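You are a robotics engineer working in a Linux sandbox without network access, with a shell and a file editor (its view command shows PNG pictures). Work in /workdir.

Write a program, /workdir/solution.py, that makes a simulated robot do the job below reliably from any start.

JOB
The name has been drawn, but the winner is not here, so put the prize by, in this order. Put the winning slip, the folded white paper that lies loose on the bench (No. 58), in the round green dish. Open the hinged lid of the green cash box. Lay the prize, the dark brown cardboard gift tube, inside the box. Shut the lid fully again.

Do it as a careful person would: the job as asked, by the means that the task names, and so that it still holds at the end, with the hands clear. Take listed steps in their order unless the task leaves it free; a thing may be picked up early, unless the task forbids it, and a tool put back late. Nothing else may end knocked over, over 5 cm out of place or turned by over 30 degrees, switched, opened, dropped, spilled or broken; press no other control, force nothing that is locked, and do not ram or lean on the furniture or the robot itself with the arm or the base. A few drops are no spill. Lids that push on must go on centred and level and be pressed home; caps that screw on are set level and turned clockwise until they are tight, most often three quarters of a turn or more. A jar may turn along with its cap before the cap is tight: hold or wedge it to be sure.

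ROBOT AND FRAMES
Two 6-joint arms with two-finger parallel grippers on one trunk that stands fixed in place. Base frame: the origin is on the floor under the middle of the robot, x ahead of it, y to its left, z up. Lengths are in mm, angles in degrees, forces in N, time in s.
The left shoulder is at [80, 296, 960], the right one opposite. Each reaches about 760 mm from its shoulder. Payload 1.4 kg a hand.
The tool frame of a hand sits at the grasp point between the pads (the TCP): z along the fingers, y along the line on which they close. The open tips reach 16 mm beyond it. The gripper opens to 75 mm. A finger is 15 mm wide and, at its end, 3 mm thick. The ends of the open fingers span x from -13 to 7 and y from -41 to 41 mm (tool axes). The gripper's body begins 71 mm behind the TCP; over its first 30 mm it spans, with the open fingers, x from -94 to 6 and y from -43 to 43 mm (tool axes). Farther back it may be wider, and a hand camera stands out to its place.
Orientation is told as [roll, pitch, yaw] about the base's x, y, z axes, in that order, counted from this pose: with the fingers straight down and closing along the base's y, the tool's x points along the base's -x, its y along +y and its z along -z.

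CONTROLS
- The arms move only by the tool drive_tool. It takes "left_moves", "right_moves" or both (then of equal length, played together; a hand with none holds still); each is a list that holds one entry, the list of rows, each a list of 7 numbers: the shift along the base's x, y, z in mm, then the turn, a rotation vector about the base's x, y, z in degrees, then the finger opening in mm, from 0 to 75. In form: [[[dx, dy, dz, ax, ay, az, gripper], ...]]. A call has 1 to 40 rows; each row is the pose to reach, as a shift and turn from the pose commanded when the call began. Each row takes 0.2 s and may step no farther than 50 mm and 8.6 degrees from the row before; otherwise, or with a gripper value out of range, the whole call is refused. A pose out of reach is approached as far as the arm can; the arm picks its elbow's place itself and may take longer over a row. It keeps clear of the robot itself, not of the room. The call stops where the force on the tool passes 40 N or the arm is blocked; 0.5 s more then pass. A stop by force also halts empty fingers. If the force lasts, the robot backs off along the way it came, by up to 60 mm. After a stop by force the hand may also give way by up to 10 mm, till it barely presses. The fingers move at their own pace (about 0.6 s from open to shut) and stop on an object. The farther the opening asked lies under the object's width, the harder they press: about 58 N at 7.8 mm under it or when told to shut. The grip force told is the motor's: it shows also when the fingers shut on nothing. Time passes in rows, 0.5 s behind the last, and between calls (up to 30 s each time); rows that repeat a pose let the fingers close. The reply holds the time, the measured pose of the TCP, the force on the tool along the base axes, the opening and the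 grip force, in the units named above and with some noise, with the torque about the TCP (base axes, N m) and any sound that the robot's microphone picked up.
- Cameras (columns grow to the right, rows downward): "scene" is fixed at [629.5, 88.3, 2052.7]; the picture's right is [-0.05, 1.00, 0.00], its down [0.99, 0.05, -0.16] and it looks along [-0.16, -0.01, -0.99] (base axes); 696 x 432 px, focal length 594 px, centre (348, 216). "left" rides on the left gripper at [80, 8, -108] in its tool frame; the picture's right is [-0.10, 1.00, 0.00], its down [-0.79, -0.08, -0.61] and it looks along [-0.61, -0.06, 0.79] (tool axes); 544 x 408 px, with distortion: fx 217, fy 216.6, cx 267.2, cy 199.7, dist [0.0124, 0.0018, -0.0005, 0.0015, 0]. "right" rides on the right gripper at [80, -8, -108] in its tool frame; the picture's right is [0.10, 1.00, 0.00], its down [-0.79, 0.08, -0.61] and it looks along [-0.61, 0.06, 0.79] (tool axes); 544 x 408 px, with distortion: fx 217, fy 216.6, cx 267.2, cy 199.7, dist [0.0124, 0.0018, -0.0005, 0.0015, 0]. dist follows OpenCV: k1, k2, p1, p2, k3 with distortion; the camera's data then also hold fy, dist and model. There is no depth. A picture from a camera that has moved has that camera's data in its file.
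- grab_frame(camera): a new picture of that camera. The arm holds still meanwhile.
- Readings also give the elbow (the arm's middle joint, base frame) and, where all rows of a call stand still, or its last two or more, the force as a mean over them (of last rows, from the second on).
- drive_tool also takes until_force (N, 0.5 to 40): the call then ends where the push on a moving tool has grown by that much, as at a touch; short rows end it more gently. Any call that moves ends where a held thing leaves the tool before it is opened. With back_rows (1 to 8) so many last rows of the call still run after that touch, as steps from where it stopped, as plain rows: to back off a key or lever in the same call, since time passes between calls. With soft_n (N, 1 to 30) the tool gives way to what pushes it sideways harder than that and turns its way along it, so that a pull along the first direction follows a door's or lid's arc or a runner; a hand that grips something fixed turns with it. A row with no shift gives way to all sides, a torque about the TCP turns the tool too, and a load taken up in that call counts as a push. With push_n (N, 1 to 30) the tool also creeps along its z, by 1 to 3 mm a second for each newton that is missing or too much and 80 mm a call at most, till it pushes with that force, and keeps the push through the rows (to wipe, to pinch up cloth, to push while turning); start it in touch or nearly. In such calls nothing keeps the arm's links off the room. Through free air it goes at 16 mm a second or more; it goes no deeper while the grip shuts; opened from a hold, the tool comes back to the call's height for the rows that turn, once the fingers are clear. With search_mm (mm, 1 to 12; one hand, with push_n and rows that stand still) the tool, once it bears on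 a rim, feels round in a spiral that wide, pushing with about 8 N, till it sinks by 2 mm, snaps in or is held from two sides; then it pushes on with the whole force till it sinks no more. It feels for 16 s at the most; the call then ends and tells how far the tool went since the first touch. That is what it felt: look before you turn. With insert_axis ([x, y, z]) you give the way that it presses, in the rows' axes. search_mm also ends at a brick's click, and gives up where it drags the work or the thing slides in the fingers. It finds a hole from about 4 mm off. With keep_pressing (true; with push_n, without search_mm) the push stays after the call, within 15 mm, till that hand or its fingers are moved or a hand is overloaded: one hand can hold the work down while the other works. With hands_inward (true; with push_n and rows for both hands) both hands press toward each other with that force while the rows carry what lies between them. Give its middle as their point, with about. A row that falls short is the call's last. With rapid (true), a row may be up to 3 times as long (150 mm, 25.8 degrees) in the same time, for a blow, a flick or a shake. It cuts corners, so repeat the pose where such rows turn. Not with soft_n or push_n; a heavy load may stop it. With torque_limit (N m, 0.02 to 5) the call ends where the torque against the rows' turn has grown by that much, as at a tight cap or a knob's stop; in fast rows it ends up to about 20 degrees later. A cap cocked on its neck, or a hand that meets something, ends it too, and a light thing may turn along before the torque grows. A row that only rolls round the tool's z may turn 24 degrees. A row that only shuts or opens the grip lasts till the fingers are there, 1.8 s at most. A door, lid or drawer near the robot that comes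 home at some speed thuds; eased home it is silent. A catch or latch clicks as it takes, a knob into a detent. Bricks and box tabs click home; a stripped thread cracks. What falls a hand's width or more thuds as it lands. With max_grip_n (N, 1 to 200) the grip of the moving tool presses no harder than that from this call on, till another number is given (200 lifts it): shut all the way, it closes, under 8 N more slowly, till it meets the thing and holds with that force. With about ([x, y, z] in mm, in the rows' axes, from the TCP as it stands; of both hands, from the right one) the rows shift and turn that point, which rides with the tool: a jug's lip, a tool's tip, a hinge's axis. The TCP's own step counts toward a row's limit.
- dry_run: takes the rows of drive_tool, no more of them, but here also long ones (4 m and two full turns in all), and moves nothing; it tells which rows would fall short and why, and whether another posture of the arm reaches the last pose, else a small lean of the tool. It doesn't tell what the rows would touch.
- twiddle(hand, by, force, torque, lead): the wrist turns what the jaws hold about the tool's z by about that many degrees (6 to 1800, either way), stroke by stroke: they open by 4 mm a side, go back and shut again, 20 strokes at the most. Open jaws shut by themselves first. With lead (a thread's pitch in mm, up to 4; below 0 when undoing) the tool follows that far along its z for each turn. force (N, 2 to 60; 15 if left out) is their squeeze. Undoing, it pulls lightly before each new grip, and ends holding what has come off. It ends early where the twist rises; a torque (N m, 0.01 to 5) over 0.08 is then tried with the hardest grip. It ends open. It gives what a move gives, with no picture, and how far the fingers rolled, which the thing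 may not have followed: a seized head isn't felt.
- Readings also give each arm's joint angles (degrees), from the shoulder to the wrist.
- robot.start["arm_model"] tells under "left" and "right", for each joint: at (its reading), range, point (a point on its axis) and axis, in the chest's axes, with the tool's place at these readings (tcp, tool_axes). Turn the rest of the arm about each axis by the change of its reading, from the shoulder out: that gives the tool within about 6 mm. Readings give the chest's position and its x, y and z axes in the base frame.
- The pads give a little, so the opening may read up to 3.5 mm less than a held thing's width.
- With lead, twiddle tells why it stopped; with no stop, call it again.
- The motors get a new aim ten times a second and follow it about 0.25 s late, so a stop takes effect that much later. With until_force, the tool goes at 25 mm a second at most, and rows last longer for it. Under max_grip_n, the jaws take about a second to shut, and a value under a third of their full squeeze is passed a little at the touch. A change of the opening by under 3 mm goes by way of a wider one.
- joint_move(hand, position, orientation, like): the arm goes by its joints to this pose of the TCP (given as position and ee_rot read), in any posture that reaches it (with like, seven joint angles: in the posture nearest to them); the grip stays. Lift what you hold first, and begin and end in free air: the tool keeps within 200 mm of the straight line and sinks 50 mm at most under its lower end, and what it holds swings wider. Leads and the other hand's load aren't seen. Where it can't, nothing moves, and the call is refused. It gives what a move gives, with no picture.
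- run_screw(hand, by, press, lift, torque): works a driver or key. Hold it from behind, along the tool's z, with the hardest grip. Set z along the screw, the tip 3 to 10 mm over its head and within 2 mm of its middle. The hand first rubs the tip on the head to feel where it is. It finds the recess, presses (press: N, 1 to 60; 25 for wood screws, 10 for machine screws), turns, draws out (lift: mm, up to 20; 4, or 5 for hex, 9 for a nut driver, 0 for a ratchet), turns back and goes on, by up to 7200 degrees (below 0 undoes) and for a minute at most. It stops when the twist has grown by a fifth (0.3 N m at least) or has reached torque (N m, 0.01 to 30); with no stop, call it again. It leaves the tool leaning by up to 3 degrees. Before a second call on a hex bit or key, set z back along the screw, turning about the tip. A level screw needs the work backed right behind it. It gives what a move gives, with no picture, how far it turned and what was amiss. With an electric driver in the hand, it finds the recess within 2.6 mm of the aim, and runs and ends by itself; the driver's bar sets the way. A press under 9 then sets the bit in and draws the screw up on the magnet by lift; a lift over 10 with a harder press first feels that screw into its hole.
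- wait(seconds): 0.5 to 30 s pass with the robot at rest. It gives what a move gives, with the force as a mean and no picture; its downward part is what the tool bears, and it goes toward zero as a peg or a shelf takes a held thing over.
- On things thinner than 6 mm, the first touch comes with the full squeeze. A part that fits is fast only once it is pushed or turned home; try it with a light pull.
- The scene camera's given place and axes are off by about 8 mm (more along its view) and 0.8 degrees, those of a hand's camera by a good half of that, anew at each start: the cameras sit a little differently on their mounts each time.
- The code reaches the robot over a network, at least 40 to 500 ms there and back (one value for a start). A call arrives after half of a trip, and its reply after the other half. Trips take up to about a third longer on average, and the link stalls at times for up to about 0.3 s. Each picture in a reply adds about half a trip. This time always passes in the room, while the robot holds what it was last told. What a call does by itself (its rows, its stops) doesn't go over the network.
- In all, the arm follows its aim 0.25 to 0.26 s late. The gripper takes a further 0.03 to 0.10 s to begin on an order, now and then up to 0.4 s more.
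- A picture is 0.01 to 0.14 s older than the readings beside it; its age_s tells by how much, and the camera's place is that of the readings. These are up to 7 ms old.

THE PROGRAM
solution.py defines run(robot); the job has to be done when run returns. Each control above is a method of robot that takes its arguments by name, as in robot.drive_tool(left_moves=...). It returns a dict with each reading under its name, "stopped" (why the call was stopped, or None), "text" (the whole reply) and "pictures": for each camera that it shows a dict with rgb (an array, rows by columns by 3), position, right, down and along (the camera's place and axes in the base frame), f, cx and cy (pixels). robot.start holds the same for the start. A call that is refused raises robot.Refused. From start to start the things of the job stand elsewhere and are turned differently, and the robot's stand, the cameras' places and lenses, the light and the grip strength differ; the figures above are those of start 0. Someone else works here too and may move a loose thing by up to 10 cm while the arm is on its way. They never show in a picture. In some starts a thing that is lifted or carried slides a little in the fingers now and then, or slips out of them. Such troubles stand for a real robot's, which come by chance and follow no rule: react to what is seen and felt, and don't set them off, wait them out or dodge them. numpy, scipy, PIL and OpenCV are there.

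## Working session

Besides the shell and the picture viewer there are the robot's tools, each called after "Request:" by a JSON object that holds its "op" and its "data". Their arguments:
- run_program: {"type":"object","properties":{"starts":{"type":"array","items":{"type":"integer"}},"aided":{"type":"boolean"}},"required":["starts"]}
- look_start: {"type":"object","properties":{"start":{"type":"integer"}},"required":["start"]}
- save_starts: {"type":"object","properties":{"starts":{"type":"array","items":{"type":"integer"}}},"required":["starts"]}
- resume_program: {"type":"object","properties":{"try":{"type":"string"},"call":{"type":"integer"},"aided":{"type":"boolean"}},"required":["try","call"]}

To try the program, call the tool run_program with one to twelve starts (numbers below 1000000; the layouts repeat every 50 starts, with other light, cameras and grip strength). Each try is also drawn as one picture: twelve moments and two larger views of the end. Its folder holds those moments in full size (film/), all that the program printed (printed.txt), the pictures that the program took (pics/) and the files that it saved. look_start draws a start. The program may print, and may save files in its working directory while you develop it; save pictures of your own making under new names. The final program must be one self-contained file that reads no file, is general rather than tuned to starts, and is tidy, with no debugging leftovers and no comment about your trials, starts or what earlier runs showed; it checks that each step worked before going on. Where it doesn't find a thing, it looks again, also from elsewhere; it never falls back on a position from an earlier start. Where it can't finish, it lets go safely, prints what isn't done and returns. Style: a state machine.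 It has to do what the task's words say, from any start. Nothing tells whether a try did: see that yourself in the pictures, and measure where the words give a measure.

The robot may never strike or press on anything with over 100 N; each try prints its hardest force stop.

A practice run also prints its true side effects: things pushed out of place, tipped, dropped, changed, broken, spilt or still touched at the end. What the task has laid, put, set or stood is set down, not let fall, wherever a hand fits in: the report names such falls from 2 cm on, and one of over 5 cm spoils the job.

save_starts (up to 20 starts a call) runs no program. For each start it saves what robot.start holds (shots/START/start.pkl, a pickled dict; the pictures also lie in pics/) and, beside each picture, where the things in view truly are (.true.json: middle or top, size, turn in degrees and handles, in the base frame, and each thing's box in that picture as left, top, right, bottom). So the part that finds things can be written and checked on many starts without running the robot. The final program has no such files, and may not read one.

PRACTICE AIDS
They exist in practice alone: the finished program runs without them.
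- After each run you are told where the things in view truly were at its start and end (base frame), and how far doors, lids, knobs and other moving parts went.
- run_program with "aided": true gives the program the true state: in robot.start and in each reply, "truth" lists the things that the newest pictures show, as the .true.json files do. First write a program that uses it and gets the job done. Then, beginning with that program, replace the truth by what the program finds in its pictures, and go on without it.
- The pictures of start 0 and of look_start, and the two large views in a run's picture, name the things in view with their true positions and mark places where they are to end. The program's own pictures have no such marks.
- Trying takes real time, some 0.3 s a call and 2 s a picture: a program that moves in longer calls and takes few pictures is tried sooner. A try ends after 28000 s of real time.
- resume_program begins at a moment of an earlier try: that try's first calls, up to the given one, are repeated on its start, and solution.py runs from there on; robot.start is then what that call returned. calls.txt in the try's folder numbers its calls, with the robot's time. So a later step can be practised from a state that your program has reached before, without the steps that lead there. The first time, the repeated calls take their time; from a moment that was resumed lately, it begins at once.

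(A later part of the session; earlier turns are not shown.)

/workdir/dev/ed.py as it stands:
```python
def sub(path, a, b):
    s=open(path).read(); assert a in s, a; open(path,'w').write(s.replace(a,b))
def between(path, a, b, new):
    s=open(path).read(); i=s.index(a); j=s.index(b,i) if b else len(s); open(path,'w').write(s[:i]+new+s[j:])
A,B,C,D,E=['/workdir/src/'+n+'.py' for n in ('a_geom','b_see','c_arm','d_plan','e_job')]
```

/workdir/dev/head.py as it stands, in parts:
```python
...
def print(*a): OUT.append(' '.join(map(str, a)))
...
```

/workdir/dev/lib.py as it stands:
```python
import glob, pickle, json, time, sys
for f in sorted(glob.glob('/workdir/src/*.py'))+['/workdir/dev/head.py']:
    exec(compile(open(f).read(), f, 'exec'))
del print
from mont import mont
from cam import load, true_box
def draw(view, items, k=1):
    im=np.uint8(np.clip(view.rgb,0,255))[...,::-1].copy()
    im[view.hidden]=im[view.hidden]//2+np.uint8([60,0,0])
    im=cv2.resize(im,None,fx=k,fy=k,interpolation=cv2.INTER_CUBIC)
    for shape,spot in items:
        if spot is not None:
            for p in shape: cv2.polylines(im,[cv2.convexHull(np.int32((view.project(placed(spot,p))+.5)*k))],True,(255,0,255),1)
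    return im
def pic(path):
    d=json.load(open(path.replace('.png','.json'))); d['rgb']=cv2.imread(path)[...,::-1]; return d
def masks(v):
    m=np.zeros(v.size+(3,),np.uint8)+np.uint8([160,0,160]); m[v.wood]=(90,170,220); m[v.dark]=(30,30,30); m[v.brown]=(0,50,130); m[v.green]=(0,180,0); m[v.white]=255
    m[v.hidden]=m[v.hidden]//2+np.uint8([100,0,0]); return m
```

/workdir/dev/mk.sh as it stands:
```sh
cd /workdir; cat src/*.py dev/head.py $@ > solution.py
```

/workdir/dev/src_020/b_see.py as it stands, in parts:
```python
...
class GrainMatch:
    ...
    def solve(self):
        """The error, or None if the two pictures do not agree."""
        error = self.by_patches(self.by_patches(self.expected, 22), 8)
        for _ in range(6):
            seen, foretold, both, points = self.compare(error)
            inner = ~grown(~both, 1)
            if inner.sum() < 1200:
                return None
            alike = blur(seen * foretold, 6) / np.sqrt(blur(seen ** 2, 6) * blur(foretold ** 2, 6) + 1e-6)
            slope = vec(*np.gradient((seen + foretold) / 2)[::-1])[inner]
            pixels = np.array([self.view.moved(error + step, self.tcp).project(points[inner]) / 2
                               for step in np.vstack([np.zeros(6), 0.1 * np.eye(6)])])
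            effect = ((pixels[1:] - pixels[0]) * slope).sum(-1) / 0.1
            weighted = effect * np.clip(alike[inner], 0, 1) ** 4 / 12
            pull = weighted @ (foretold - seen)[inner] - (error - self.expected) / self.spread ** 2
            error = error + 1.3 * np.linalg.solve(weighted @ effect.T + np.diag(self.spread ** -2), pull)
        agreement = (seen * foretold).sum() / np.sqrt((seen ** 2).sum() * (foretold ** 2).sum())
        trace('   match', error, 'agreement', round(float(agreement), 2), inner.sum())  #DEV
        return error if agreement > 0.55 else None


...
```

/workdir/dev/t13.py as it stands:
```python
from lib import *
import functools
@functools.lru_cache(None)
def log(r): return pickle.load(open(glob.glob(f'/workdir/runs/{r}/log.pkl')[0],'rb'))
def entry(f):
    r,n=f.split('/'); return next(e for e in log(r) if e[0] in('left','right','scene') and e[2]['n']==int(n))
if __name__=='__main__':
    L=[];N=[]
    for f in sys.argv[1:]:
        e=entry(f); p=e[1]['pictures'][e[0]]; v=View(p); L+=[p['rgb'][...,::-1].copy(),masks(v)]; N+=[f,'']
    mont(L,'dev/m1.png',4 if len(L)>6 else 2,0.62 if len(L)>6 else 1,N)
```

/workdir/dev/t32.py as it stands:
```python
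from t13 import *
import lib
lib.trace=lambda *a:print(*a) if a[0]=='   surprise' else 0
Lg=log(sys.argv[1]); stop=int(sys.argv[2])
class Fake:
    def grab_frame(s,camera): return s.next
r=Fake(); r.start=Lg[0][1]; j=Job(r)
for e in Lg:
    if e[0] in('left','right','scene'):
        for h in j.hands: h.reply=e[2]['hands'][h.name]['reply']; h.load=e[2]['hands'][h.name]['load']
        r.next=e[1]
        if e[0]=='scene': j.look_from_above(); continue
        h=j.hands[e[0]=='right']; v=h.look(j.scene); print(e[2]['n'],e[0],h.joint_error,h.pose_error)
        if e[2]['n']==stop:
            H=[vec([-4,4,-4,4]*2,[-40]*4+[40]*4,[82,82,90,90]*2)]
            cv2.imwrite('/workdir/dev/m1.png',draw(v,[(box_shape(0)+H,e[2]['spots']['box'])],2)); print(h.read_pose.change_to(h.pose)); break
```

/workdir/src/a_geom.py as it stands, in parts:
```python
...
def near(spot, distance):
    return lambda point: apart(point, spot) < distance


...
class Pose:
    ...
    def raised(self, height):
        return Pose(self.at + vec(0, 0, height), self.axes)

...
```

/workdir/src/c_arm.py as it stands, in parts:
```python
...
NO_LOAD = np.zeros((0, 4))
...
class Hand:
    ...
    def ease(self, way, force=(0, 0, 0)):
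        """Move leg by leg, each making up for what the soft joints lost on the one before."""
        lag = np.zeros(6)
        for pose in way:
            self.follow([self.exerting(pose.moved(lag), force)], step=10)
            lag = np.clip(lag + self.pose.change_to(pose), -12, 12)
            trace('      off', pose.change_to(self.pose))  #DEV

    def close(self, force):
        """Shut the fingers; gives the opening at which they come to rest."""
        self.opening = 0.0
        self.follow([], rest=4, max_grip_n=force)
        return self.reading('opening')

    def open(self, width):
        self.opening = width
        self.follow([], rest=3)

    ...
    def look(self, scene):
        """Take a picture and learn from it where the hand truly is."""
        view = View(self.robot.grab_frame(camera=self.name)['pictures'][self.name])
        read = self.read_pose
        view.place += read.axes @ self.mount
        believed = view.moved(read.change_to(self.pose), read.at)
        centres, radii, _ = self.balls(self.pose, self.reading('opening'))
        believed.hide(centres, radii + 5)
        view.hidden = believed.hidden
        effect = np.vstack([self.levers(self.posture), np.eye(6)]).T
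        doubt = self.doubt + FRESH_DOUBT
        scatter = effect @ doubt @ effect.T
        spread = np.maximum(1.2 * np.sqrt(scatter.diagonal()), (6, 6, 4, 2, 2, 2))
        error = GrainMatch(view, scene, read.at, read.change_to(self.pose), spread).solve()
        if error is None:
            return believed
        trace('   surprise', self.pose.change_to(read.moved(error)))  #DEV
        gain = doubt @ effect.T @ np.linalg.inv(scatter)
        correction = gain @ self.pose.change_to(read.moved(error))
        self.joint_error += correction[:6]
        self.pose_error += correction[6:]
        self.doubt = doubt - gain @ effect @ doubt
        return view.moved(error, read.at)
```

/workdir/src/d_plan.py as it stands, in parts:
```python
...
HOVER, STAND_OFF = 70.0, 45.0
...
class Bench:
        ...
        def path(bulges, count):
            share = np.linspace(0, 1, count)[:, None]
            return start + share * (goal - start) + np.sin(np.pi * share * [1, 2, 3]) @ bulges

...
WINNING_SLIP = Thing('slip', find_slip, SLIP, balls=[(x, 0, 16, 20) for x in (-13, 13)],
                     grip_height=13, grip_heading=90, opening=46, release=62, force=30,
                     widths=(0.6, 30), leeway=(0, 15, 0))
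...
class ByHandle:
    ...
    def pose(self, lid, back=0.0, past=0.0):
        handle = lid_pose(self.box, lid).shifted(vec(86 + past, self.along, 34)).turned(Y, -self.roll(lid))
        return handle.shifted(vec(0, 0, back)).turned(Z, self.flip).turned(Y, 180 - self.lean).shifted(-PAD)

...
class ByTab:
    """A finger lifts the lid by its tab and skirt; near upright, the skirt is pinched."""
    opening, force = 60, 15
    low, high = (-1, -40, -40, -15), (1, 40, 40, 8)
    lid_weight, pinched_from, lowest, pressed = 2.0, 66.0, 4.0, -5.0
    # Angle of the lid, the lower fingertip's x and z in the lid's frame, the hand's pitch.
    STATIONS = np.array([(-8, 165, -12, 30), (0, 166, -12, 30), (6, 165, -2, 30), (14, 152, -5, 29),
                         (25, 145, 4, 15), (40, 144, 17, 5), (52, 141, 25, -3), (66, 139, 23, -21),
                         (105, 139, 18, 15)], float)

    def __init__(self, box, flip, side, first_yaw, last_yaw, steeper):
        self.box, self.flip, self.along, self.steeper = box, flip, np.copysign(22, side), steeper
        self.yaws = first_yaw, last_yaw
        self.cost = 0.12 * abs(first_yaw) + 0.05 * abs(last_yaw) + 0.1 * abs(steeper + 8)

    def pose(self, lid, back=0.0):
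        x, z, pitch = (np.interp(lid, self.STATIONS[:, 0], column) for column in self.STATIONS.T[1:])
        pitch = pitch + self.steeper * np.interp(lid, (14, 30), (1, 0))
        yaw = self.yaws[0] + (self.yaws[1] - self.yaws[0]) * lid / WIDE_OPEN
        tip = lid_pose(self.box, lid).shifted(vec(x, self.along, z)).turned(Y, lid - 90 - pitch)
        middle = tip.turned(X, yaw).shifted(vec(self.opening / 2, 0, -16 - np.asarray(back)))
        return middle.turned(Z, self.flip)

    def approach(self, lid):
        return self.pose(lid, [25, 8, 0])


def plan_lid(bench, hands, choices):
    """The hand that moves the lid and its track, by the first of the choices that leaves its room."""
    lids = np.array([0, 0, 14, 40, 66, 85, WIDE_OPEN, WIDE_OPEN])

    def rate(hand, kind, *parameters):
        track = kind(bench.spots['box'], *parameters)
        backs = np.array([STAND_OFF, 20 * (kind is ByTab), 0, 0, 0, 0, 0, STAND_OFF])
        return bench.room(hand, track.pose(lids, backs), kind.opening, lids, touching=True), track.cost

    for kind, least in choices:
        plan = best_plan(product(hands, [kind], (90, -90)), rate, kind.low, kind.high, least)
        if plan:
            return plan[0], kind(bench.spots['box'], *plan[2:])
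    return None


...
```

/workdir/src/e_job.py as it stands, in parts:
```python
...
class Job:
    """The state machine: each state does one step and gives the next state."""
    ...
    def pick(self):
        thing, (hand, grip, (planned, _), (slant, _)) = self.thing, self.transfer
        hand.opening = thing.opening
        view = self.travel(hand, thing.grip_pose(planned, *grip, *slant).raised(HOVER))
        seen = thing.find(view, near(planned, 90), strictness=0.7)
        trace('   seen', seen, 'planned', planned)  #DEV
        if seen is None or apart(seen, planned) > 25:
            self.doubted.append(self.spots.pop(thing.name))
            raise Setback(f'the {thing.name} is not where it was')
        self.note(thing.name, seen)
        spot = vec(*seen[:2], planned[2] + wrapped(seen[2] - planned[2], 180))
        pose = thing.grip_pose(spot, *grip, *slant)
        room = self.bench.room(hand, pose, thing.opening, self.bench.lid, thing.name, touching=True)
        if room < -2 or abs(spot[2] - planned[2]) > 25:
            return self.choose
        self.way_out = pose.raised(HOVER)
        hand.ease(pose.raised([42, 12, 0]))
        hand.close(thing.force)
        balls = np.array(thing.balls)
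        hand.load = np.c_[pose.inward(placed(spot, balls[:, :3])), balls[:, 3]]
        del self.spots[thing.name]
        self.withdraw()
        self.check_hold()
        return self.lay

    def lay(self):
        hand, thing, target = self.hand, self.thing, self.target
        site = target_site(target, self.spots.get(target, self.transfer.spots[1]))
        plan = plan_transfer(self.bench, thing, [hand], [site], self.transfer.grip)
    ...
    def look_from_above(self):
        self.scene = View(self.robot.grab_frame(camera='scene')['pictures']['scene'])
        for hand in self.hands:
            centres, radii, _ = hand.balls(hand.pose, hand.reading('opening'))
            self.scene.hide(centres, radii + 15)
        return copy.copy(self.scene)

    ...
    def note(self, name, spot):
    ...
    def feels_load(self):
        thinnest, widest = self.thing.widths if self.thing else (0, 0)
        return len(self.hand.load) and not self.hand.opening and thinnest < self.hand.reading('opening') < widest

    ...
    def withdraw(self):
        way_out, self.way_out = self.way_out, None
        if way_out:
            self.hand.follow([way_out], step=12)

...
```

View /workdir/dev/m1.png

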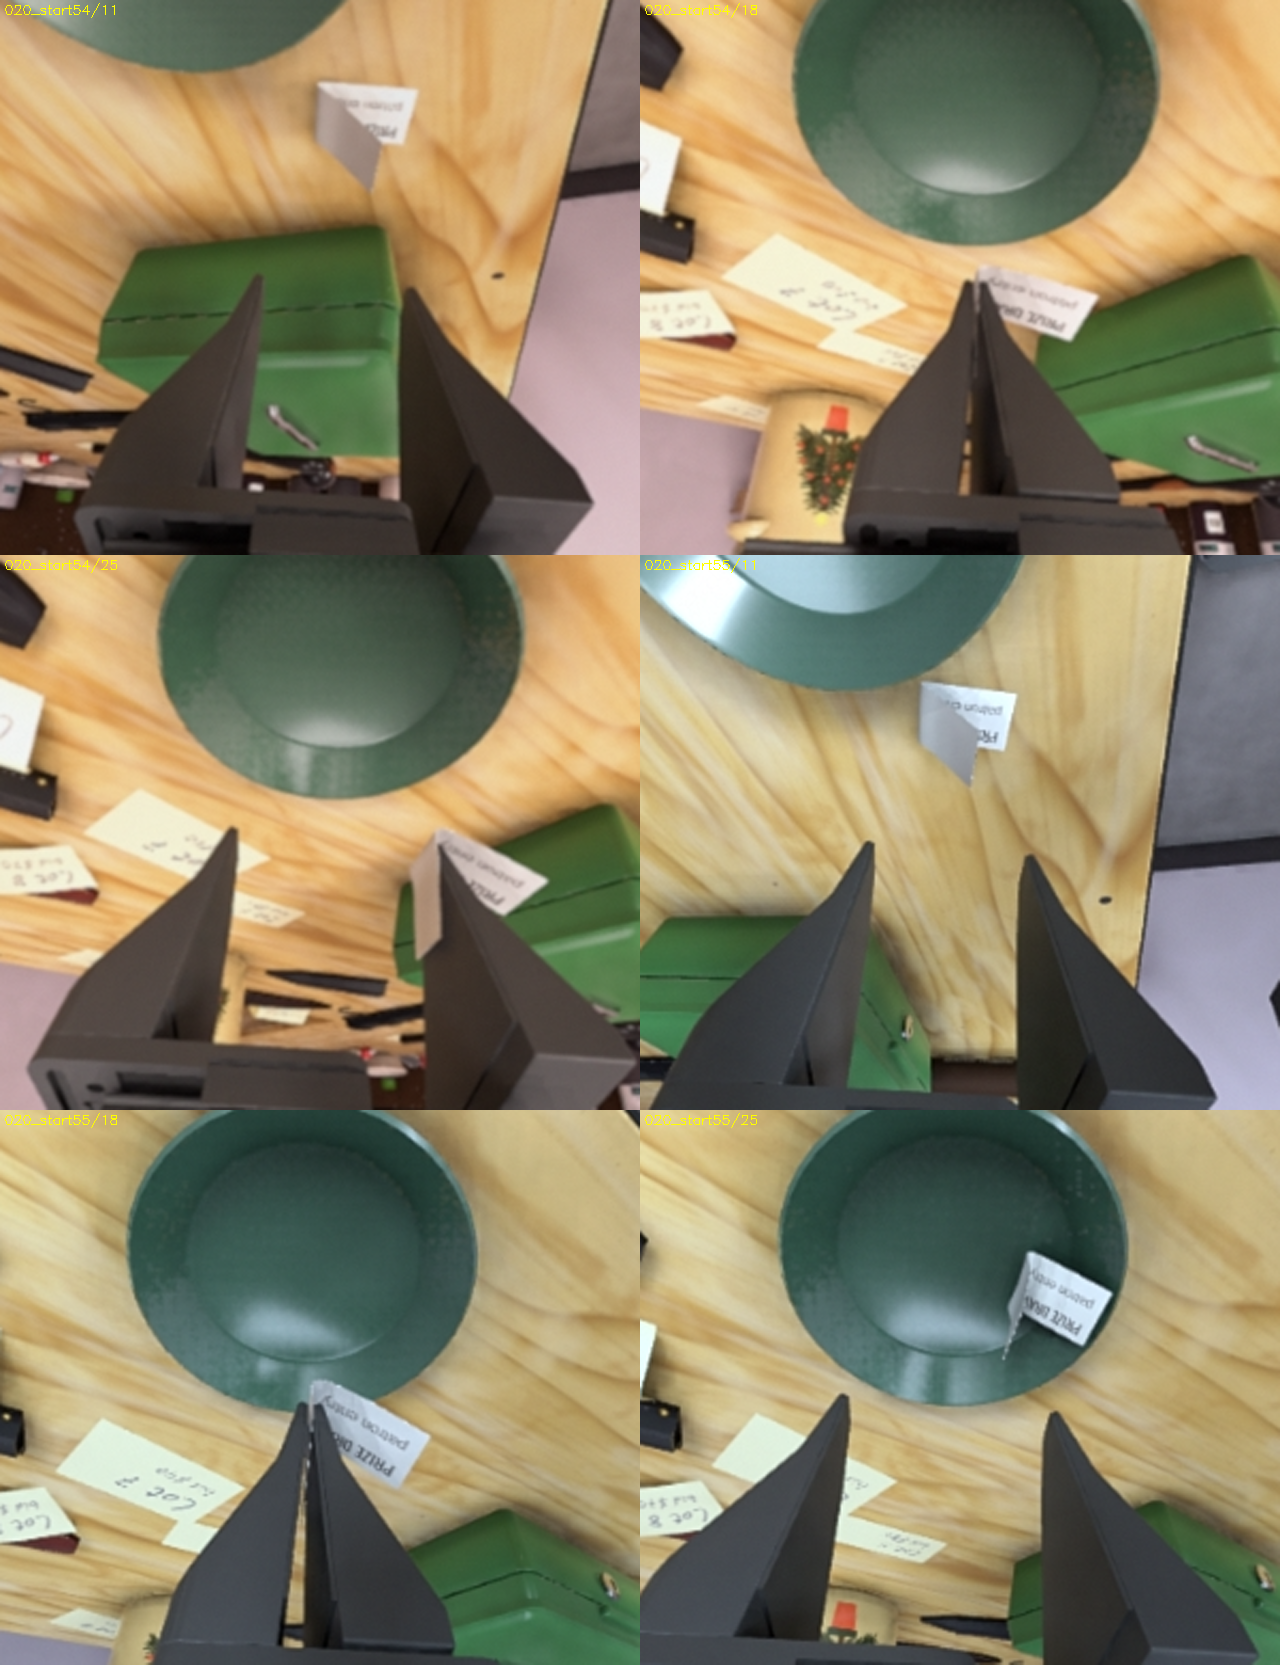

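```bash
cd /workdir/dev && python3 t32.py 020_start61 63; python3 t32.py 020_start61 105 | tail -3; cd ..; for r in runs/01[89]* runs/020*; do echo $r $(grep -c "STATE shut_lid" $r/trace.txt) $(grep -c "ByTab" $r/trace.txt); done | tr '\n' ';'; python3 dev/t32.py 020_start61 63 >/dev/null
```

```text
   surprise [ 20.5  -6.6 -10.1   1.8   3.6   1.7]
3 left [ 0.1 -0.4  0.3  3.   0.9 -1.2] [ 31.6 -12.9  -3.4   0.2   0.2   0.1]
   surprise [16.6 -8.2  0.1 -0.4 -2.   0.4]
7 right [-0.  -0.1  0.  -1.7 -0.7 -0.8] [ 9.  -7.9 -1.1 -0.  -0.2  0. ]
   surprise [-0.1  0.8 -0.3  0.  -0.3  0. ]
11 right [ 0.  -0.1  0.  -1.8 -0.8 -0.9] [ 8.7 -7.2 -1.2  0.1 -0.3 -0.1]
   surprise [-0.3  0.8  0.4  0.4  0.4  0.4]
18 right [ 0.  -0.1  0.  -1.5 -0.9 -1. ] [ 9.6 -6.  -0.7  0.6 -0.2  0.3]
   surprise [-0.5 -1.2  0.2 -0.1 -0.  -0.1]
25 right [ 0.  -0.1  0.  -1.5 -0.9 -1. ] [ 9.  -7.1 -0.5  0.5 -0.2  0.2]
   surprise [ 2.6 -1.8 -2.3  0.1  0.1  0. ]
29 left [ 0.1 -0.3  0.3  3.8  0.9 -1.1] [ 35.1 -14.8  -4.1   0.1  -0.2   0.2]
   surprise [-2.5 -2.3  1.2  0.1  0.2  0.2]
43 left [ 0.2 -0.2  0.3  4.1  0.9 -1.2] [ 34.2 -17.6  -3.4   0.2  -0.2   0.2]
   surprise [-6.7  2.3 -2.   0.2  0.  -0.2]
50 left [-0.2 -0.3  0.1  4.3  0.7 -1.4] [ 29.8 -11.4  -4.5   0.5  -0.5   0.3]
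   surprise [-2.8  7.5 -2.5  3.7  0.5 -1.5]
58 left [-0.2 -0.3  0.   4.4  0.7 -1.4] [27.1 -3.7 -7.4  4.3 -0.1 -1.2]
63 left [-0.2 -0.3  0.   4.4  0.7 -1.4] [27.1 -3.7 -7.4  4.3 -0.1 -1.2]
[ 23.7  -2.7 -29.7   5.3   4.6  -0.3]
   surprise [ 5.1 -4.8  3.4 -4.5 -0.1  1.9]
105 left [-0.7 -0.4 -0.2  4.5  1.8 -2.1] [33.9 -7.  -4.   0.1 -0.2 -0.1]
[ 28.7  -7.2 -25.8   1.    4.3   1.4]
runs/018_start0 0 0;runs/018_start17 1 40;runs/018_start27 1 32;runs/018_start44 1 8;runs/019_start0 1 4;runs/019_start16 0 0;runs/019_start18 1 0;runs/019_start58 0 448;runs/019_start59 1 6;runs/019_start64 1 4;runs/019_start87 1 4;runs/019_start96 2 0;runs/020_start16 1 40;runs/020_start51 1 4;runs/020_start53 1 0;runs/020_start54 1 4;runs/020_start55 1 4;runs/020_start56 1 0;runs/020_start57 1 0;runs/020_start58 0 10;runs/020_start60 1 0;runs/020_start61 4 7;
```

View /workdir/dev/m1.png

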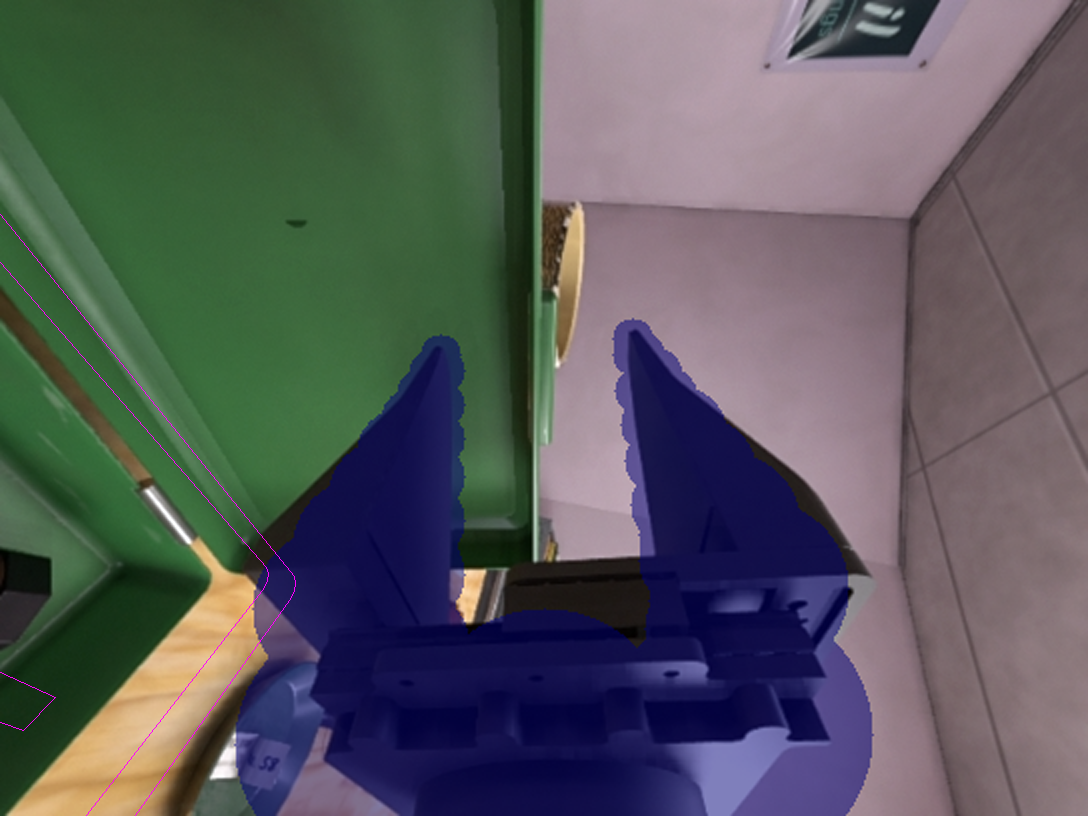

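```bash
cd /workdir && sed -i 's/(6, 6, 4, 2, 2, 2))/(4, 4, 3, 1.2, 1.2, 1.2))/' src/c_arm.py && cat > dev/t33.py <<'EOF'
from t13 import *
import lib
cv2.setNumThreads(1)
T=[]
lib.trace=lambda *a:T.append(a)
class Fake:
    def grab_frame(s,camera): return s.next
for run in sys.argv[1:]:
    Lg=log(run); r=Fake(); r.start=Lg[0][1]; j=Job(r)
    for e in Lg:
        if e[0] in('left','right','scene'):
            for h in j.hands: h.reply=e[2]['hands'][h.name]['reply']; h.load=e[2]['hands'][h.name]['load']
            r.next=e[1]
            if e[0]=='scene': j.look_from_above(); continue
            h=j.hands[e[0]=='right']; T.clear(); h.look(j.scene); t={a[0].strip():a[1:] for a in T}
            s=t.get('surprise',[np.zeros(6)])[0]
            print(run,e[2]['n'],e[0],*t.get('match',(0,0,0,0))[2:],np.linalg.norm(s[:3]).round(1),np.linalg.norm(s[3:]).round(1),s,flush=True)
EOF
cd dev; export OMP_NUM_THREADS=1 OPENBLAS_NUM_THREADS=1; python3 t33.py $(ls ../runs | grep -E '^020') > o1.txt & python3 t33.py $(ls ../runs | grep -E '^01[89]') > o2.txt; wait; cat o1.txt o2.txt | wc -l; cat o1.txt o2.txt | awk '$2>8 && ($4<0.85 || $5<4000 || $6>7 || $7>1.6)'
```

```text
235
020_start16 30 left 0 0 0.0 0.0 [0. 0. 0. 0. 0. 0.]
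020_start16 64 right 0 0 0.0 0.0 [0. 0. 0. 0. 0. 0.]
020_start16 100 right 0 0 0.0 0.0 [0. 0. 0. 0. 0. 0.]
020_start16 115 left 0.83 5052 1.2 0.3 [-0.8  0.9 -0.1  0.1  0.1  0.2]
020_start51 43 left 0.98 14229 3.7 1.9 [ 2.4  0.5  2.8 -0.6 -1.6  0.6]
020_start53 18 right 0.92 12849 1.4 1.7 [-0.5  1.3  0.2  1.6  0.3  0.2]
020_start54 52 left 0.99 2080 2.2 0.9 [-2.  -0.8  0.3  0.5  0.8 -0.1]
020_start54 60 left 0 0 0.0 0.0 [0. 0. 0. 0. 0. 0.]
020_start54 65 left 0.98 2860 1.2 0.5 [ 0.  -0.4 -1.2 -0.4 -0.   0.3]
020_start55 58 left 0.92 1813 0.6 0.1 [-0.3 -0.4 -0.1 -0.1 -0.   0.1]
020_start55 63 left 0 0 0.0 0.0 [0. 0. 0. 0. 0. 0.]
020_start56 47 left 0.91 3159 2.9 0.8 [ 1.2 -2.6  0.4  0.1  0.5 -0.6]
020_start56 55 left 0.87 2617 1.2 0.3 [ 0.6  1.   0.2  0.1 -0.1  0.2]
020_start56 59 left 0 0 0.0 0.0 [0. 0. 0. 0. 0. 0.]
020_start58 43 right 0 0 0.0 0.0 [0. 0. 0. 0. 0. 0.]
020_start58 56 right 0 0 0.0 0.0 [0. 0. 0. 0. 0. 0.]
020_start60 49 left 0.91 1872 0.6 0.5 [ 0.5 -0.4  0.1  0.4  0.4 -0. ]
020_start60 57 left 0 0 0.0 0.0 [0. 0. 0. 0. 0. 0.]
020_start61 50 left 0.97 5359 7.1 0.3 [-6.6  2.4 -1.5  0.3 -0.  -0.2]
020_start61 58 left 0.93 1849 8.7 3.5 [-4.   7.2 -2.6  3.3  0.2 -1.3]
020_start61 63 left -0.06 1218 0.0 0.0 [0. 0. 0. 0. 0. 0.]
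020_start61 77 left 0 0 0.0 0.0 [0. 0. 0. 0. 0. 0.]
020_start61 91 left 0 0 0.0 0.0 [0. 0. 0. 0. 0. 0.]
020_start61 105 left 0.99 2211 8.3 4.2 [ 4.9 -5.2  4.1 -3.9 -0.   1.7]
018_start17 45 right 0 0 0.0 0.0 [0. 0. 0. 0. 0. 0.]
018_start17 66 left 0.79 4534 1.3 0.8 [-0.9 -0.7 -0.6  0.8 -0.2 -0. ]
018_start17 74 left 0.81 4612 1.8 0.2 [-0.7 -1.6  0.1 -0.  -0.1 -0.2]
018_start17 79 right 0 0 0.0 0.0 [0. 0. 0. 0. 0. 0.]
018_start27 45 right 0 0 0.0 0.0 [0. 0. 0. 0. 0. 0.]
018_start27 67 right 0 0 0.0 0.0 [0. 0. 0. 0. 0. 0.]
018_start27 75 right 0 0 0.0 0.0 [0. 0. 0. 0. 0. 0.]
018_start44 45 right 0 0 0.0 0.0 [0. 0. 0. 0. 0. 0.]
018_start44 75 left 0.87 3209 0.2 0.0 [-0.1 -0.2  0.  -0.   0.   0. ]
019_start0 62 left 0 0 0.0 0.0 [0. 0. 0. 0. 0. 0.]
019_start16 63 left 0.94 2430 1.3 0.5 [-0.9  0.6 -0.8  0.5  0.  -0. ]
019_start18 28 left 0.89 2899 2.1 0.3 [ 1.6 -0.2 -1.3 -0.1 -0.2  0. ]
019_start18 46 right 0 0 0.0 0.0 [0. 0. 0. 0. 0. 0.]
019_start18 76 left 0.83 3056 2.0 0.2 [ 0.2 -2.  -0.5  0.1 -0.1 -0. ]
019_start59 29 left 0.93 1841 1.6 0.9 [ 1.4  0.7 -0.4  0.8  0.4  0.1]
019_start59 51 left 0.96 3867 0.7 0.6 [-0.3  0.2 -0.6  0.2  0.5 -0.2]
019_start59 59 left 0.93 2193 0.8 0.0 [ 0.1 -0.8 -0.2  0.   0.  -0. ]
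019_start64 56 left 0.99 3370 0.6 0.2 [ 0.1  0.6 -0.1 -0.1  0.1  0.1]
019_start64 60 left 0.99 1799 0.5 0.4 [-0.3 -0.1 -0.5  0.4  0.1 -0. ]
019_start87 11 right 0.94 7991 21.3 2.1 [ 16.4 -12.8   4.2   1.   -1.4  -1.2]
019_start87 29 left 0.84 1822 1.6 0.5 [ 1.5 -0.1  0.2  0.3 -0.3 -0.3]
019_start87 50 left 0.86 1659 3.6 0.5 [-2.2  2.7 -0.7  0.5  0.1 -0. ]
019_start87 58 left 0.92 1769 0.9 0.1 [-0.6 -0.6  0.   0.  -0.   0.1]
019_start87 62 left 0.99 3240 0.3 0.5 [-0.2 -0.1  0.3 -0.3  0.3 -0.1]
019_start96 29 left 0.84 7105 1.4 0.6 [ 1.3  0.4 -0.6  0.4  0.4  0.2]
019_start96 45 right 0 0 0.0 0.0 [0. 0. 0. 0. 0. 0.]
019_start96 82 right 0.7 1445 2.1 1.0 [ 1.  -1.2 -1.3 -0.8  0.1 -0.6]
019_start96 97 right 0.87 1924 3.2 0.3 [-2.4  2.   0.4 -0.1  0.2 -0.1]
```

```bash
cd /workdir && cat dev/t22.py dev/par.sh; python3 - <<'EOF'
import sys; sys.path.insert(0,'/workdir/dev')
from ed import *
sub(B,"inner.sum() < 1200","inner.sum() < 2500")
sub(D,"2.0, 66.0, 4.0, -5.0","2.0, 61.0, 4.0, -5.0")
sub(D,"(52, 141, 25, -3), (66, 139, 23, -21)","(50, 141, 24, -4), (61, 139, 23, -21)")
sub(D,"[0, 0, 14, 40, 66, 85,","[0, 0, 14, 40, ByTab.pinched_from, 85,")
sub(D,"grip_height=13","grip_height=20")
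sub(E,"""        self.way_out = pose.raised(HOVER)
        hand.ease(pose.raised([55, 30, 10, 0]))
        hand.open(thing.release)
        self.withdraw()
        spot = thing.find(hand.look(self.scene), near(plan.spots[0], 60), strictness=0.7)
        if spot is None:
            hand.close(thing.force)
            if self.feels_load():
                return self.lay
        else:
            self.note(thing.name, spot)
        hand.load = NO_LOAD
""","""        for may_cling in (False, True):
            self.way_out = pose.raised(HOVER)
            hand.ease(pose.raised([55, 30, 10, 0]))
            if may_cling:
                hand.close(thing.force)
            hand.open(thing.release)
            self.withdraw()
            spot = thing.find(hand.look(self.scene), near(plan.spots[0], 60), strictness=0.7)
            if spot is not None:
                self.note(thing.name, spot)
                break
        hand.load = NO_LOAD
""")
EOF
awk '$2<=8 && $4<0.9' dev/o1.txt dev/o2.txt; time sh dev/par.sh dev/t22.py | cut -c1-150
```

```text
from t10 import *
import os
S=eval(os.environ.get('S','range(50)'))
for s in list(S)[int(sys.argv[1])::2]:
    B,H,T=world(s); del B.spots['slip']; j=Job.__new__(Job); j.bench=B; j.spots=B.spots; j.hands=H; t=time.time(); out=[]
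    def last(): P=[a for a in R if a[0]=='   plan'][-1]; return f'{P[1]}{P[2]}{P[4]}'
    try:
        for k in range(5):
            st=j.make_room().__name__
            if st=='pick': B.spots['tube']=j.transfer.spots[1]; out+=['RELAY',B.spots['tube']]
            elif st=='slide_box': plan_slide(B,H,j.box_goal); out+=['SLIDE',j.box_goal-B.spots['box'],last()]; B.spots['box']=j.box_goal
            else:
                plan_lid(B,H,LID_CHOICES); out+=[last()]; B.lid=WIDE_OPEN; j.plan_tube(); out+=['tube',[a for a in R if a[0]=='   plan'][-1][4]]; break
    except Setback as e: out+=['FAIL']
    print(s,*out,round(time.time()-t),flush=True)
(OMP_NUM_THREADS=1 python $1 0 > /tmp/a & OMP_NUM_THREADS=1 python $1 1 > /tmp/b; wait); sort -s -n /tmp/a /tmp/b | tr -s ' ' | tr -d "',"
018_start17 7 right 0.89 7549 18.7 2.9 [-8.3 16.7 -1.8 -0.9 -2.2  1.6]
018_start44 7 right 0.89 3933 3.4 0.7 [ 1.1  1.6 -2.8  0.3  0.6  0.2]
019_start87 7 right -0.17 1962 0.0 0.0 [0. 0. 0. 0. 0. 0.]
0 [left ByTab 90][ 1. -0. 0. -8.]6.5 tube 16.1 24
1 [left ByTab 90][-1. 0. 0. -8.]6.5 tube 14.4 21
2 [left ByHandle 90][ -0. 47. -0. -10.]14.1 tube 14.0 12
3 [left ByHandle 90][-0. 39. 2. -9.]14.2 tube 14.9 12
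4 [left ByTab 90][ 0. -0. 0. -8.]6.5 tube 15.7 21
5 [left ByTab 90][ 1. 0. 0. -8.]6.5 tube 14.7 19
6 [left ByHandle 90][ 0. 43. 1. -8.]14.0 tube 14.4 12
7 [left ByHandle 90][ -0. 40. 1. -10.]14.0 tube 17.7 13
8 [right ByHandle 90][-30. 75. 0. -0.]10.1 tube 15.3 14
9 [left ByHandle -90][30. 63. -4. -7.]7.3 tube 14.1 25
10 [left ByHandle 90][ -0. 46. 0. -10.]14.3 tube 14.5 12
11 [left ByTab -90][ 1. -0. -0. -8.]6.5 tube 14.8 24
12 [left ByHandle 90][-0. 41. -0. -7.]14.1 tube 14.2 12
13 [right ByHandle 90][ 4. 46. 6. -9.]12.6 tube 11.0 13
14 [left ByTab 90][ 1. 0. -21. -8.]4.0 tube 17.7 20
15 RELAY [467. 361. 291.] [left ByHandle 90][ -0. 47. -0. -10.]14.1 tube 14.0 24
16 RELAY [513. 466. 363.] SLIDE [-40. -50. 0.] [left -90][-0. 27. 23. -0.]14.0 [right ByHandle 90][-30. 74. 1. -0.]10.5 tube 15.0 66
17 SLIDE [-120. -50. 0.] [left -90][ 0. 12. 36. 1.]14.0 [right ByHandle 90][-30. 73. 0. -0.]11.3 tube 14.0 64
18 RELAY [471. 414. 26.] [right ByHandle 90][-30. 73. 0. 0.]11.3 tube 15.2 28
19 [right ByHandle 90][-30. 71. 3. 1.]11.7 tube 14.3 13
20 [left ByHandle 90][ -0. 42. -0. -10.]14.1 tube 14.2 16
21 [left ByHandle 90][-1. 47. 3. -6.]14.1 tube 14.1 15
22 [left ByHandle -90][ 0. 46. 3. -8.]14.1 tube 15.0 14
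23 [left ByHandle 90][ 0. 46. 0. -9.]14.1 tube 14.5 14
24 [left ByHandle -90][30. 64. 2. -7.]13.1 tube 14.2 16
25 [left ByHandle 90][ 0. 33. 0. -11.]14.0 tube 14.7 14
26 [right ByHandle 90][-22. 69. -0. 0.]13.9 tube 14.6 14
27 SLIDE [-80. 0. 0.] [right 90][ 0. 38. 36. 1.]8.4 [right ByHandle 90][-18. 68. 7. -7.]11.3 tube 14.3 43
28 [left ByHandle -90][13. 60. -0. -9.]14.1 tube 14.5 16
29 [left ByHandle 90][-4. 48. 4. -6.]14.2 tube 14.2 14
30 [right ByTab 90][ 1. 0. 10. -8.]6.5 tube 18.0 25
31 [left ByHandle 90][ -0. 32. 0. -11.]14.1 tube 14.7 14
32 [left ByHandle -90][ 9. 52. -0. -10.]14.0 tube 14.2 15
33 [left ByHandle -90][30. 69. 1. -3.]12.3 tube 13.9 16
34 [left ByHandle 90][-0. 46. -1. -8.]14.2 tube 14.0 15
35 [left ByHandle 90][ 0. 44. 0. -8.]14.0 tube 14.1 15
36 [left ByHandle -90][ 0. 39. 2. -9.]14.1 tube 14.8 14
37 [left ByTab -90][-0. -0. 0. -8.]6.5 tube 15.6 23
38 [left ByHandle 90][-12. 57. -1. -11.]14.0 tube 8.0 15
39 [left ByHandle 90][ 0. 45. 0. -9.]14.0 tube 14.0 15
40 [left ByHandle 90][-13. 59. 0. -8.]14.0 tube 14.0 15
41 [left ByTab -90][-1. 0. -0. -8.]6.5 tube 14.3 30
42 [left ByHandle -90][30. 67. -1. -8.]11.4 tube 14.5 16
43 [left ByHandle 90][ 0. 46. -0. -8.]14.2 tube 14.9 14
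44 SLIDE [40. 0. 0.] [left 90][ 0. 46. 9. 0.]14.2 [right ByHandle 90][-13. 60. 4. -11.]13.7 tube 14.6 47
45 [left ByHandle 90][-1. 47. 2. -6.]14.1 tube 12.8 15
46 SLIDE [-40. 0. 0.] [left -90][-0. 30. 27. -1.]14.0 [right ByHandle 90][-30. 70. 1. -1.]13.0 tube 14.1 38
47 [left ByHandle 90][ 0. 45. 1. -11.]14.2 tube 14.1 15
48 [left ByHandle 90][ -4. 49. -0. -10.]14.0 tube 14.0 11
49 [left ByTab -90][-1. -0. -0. -8.]6.5 tube 15.7 21
real	9m1.798s
user	16m2.572s
sys	0m53.647s
```

```bash
cd /workdir && sh dev/mk.sh
```

```text
(no output)
```

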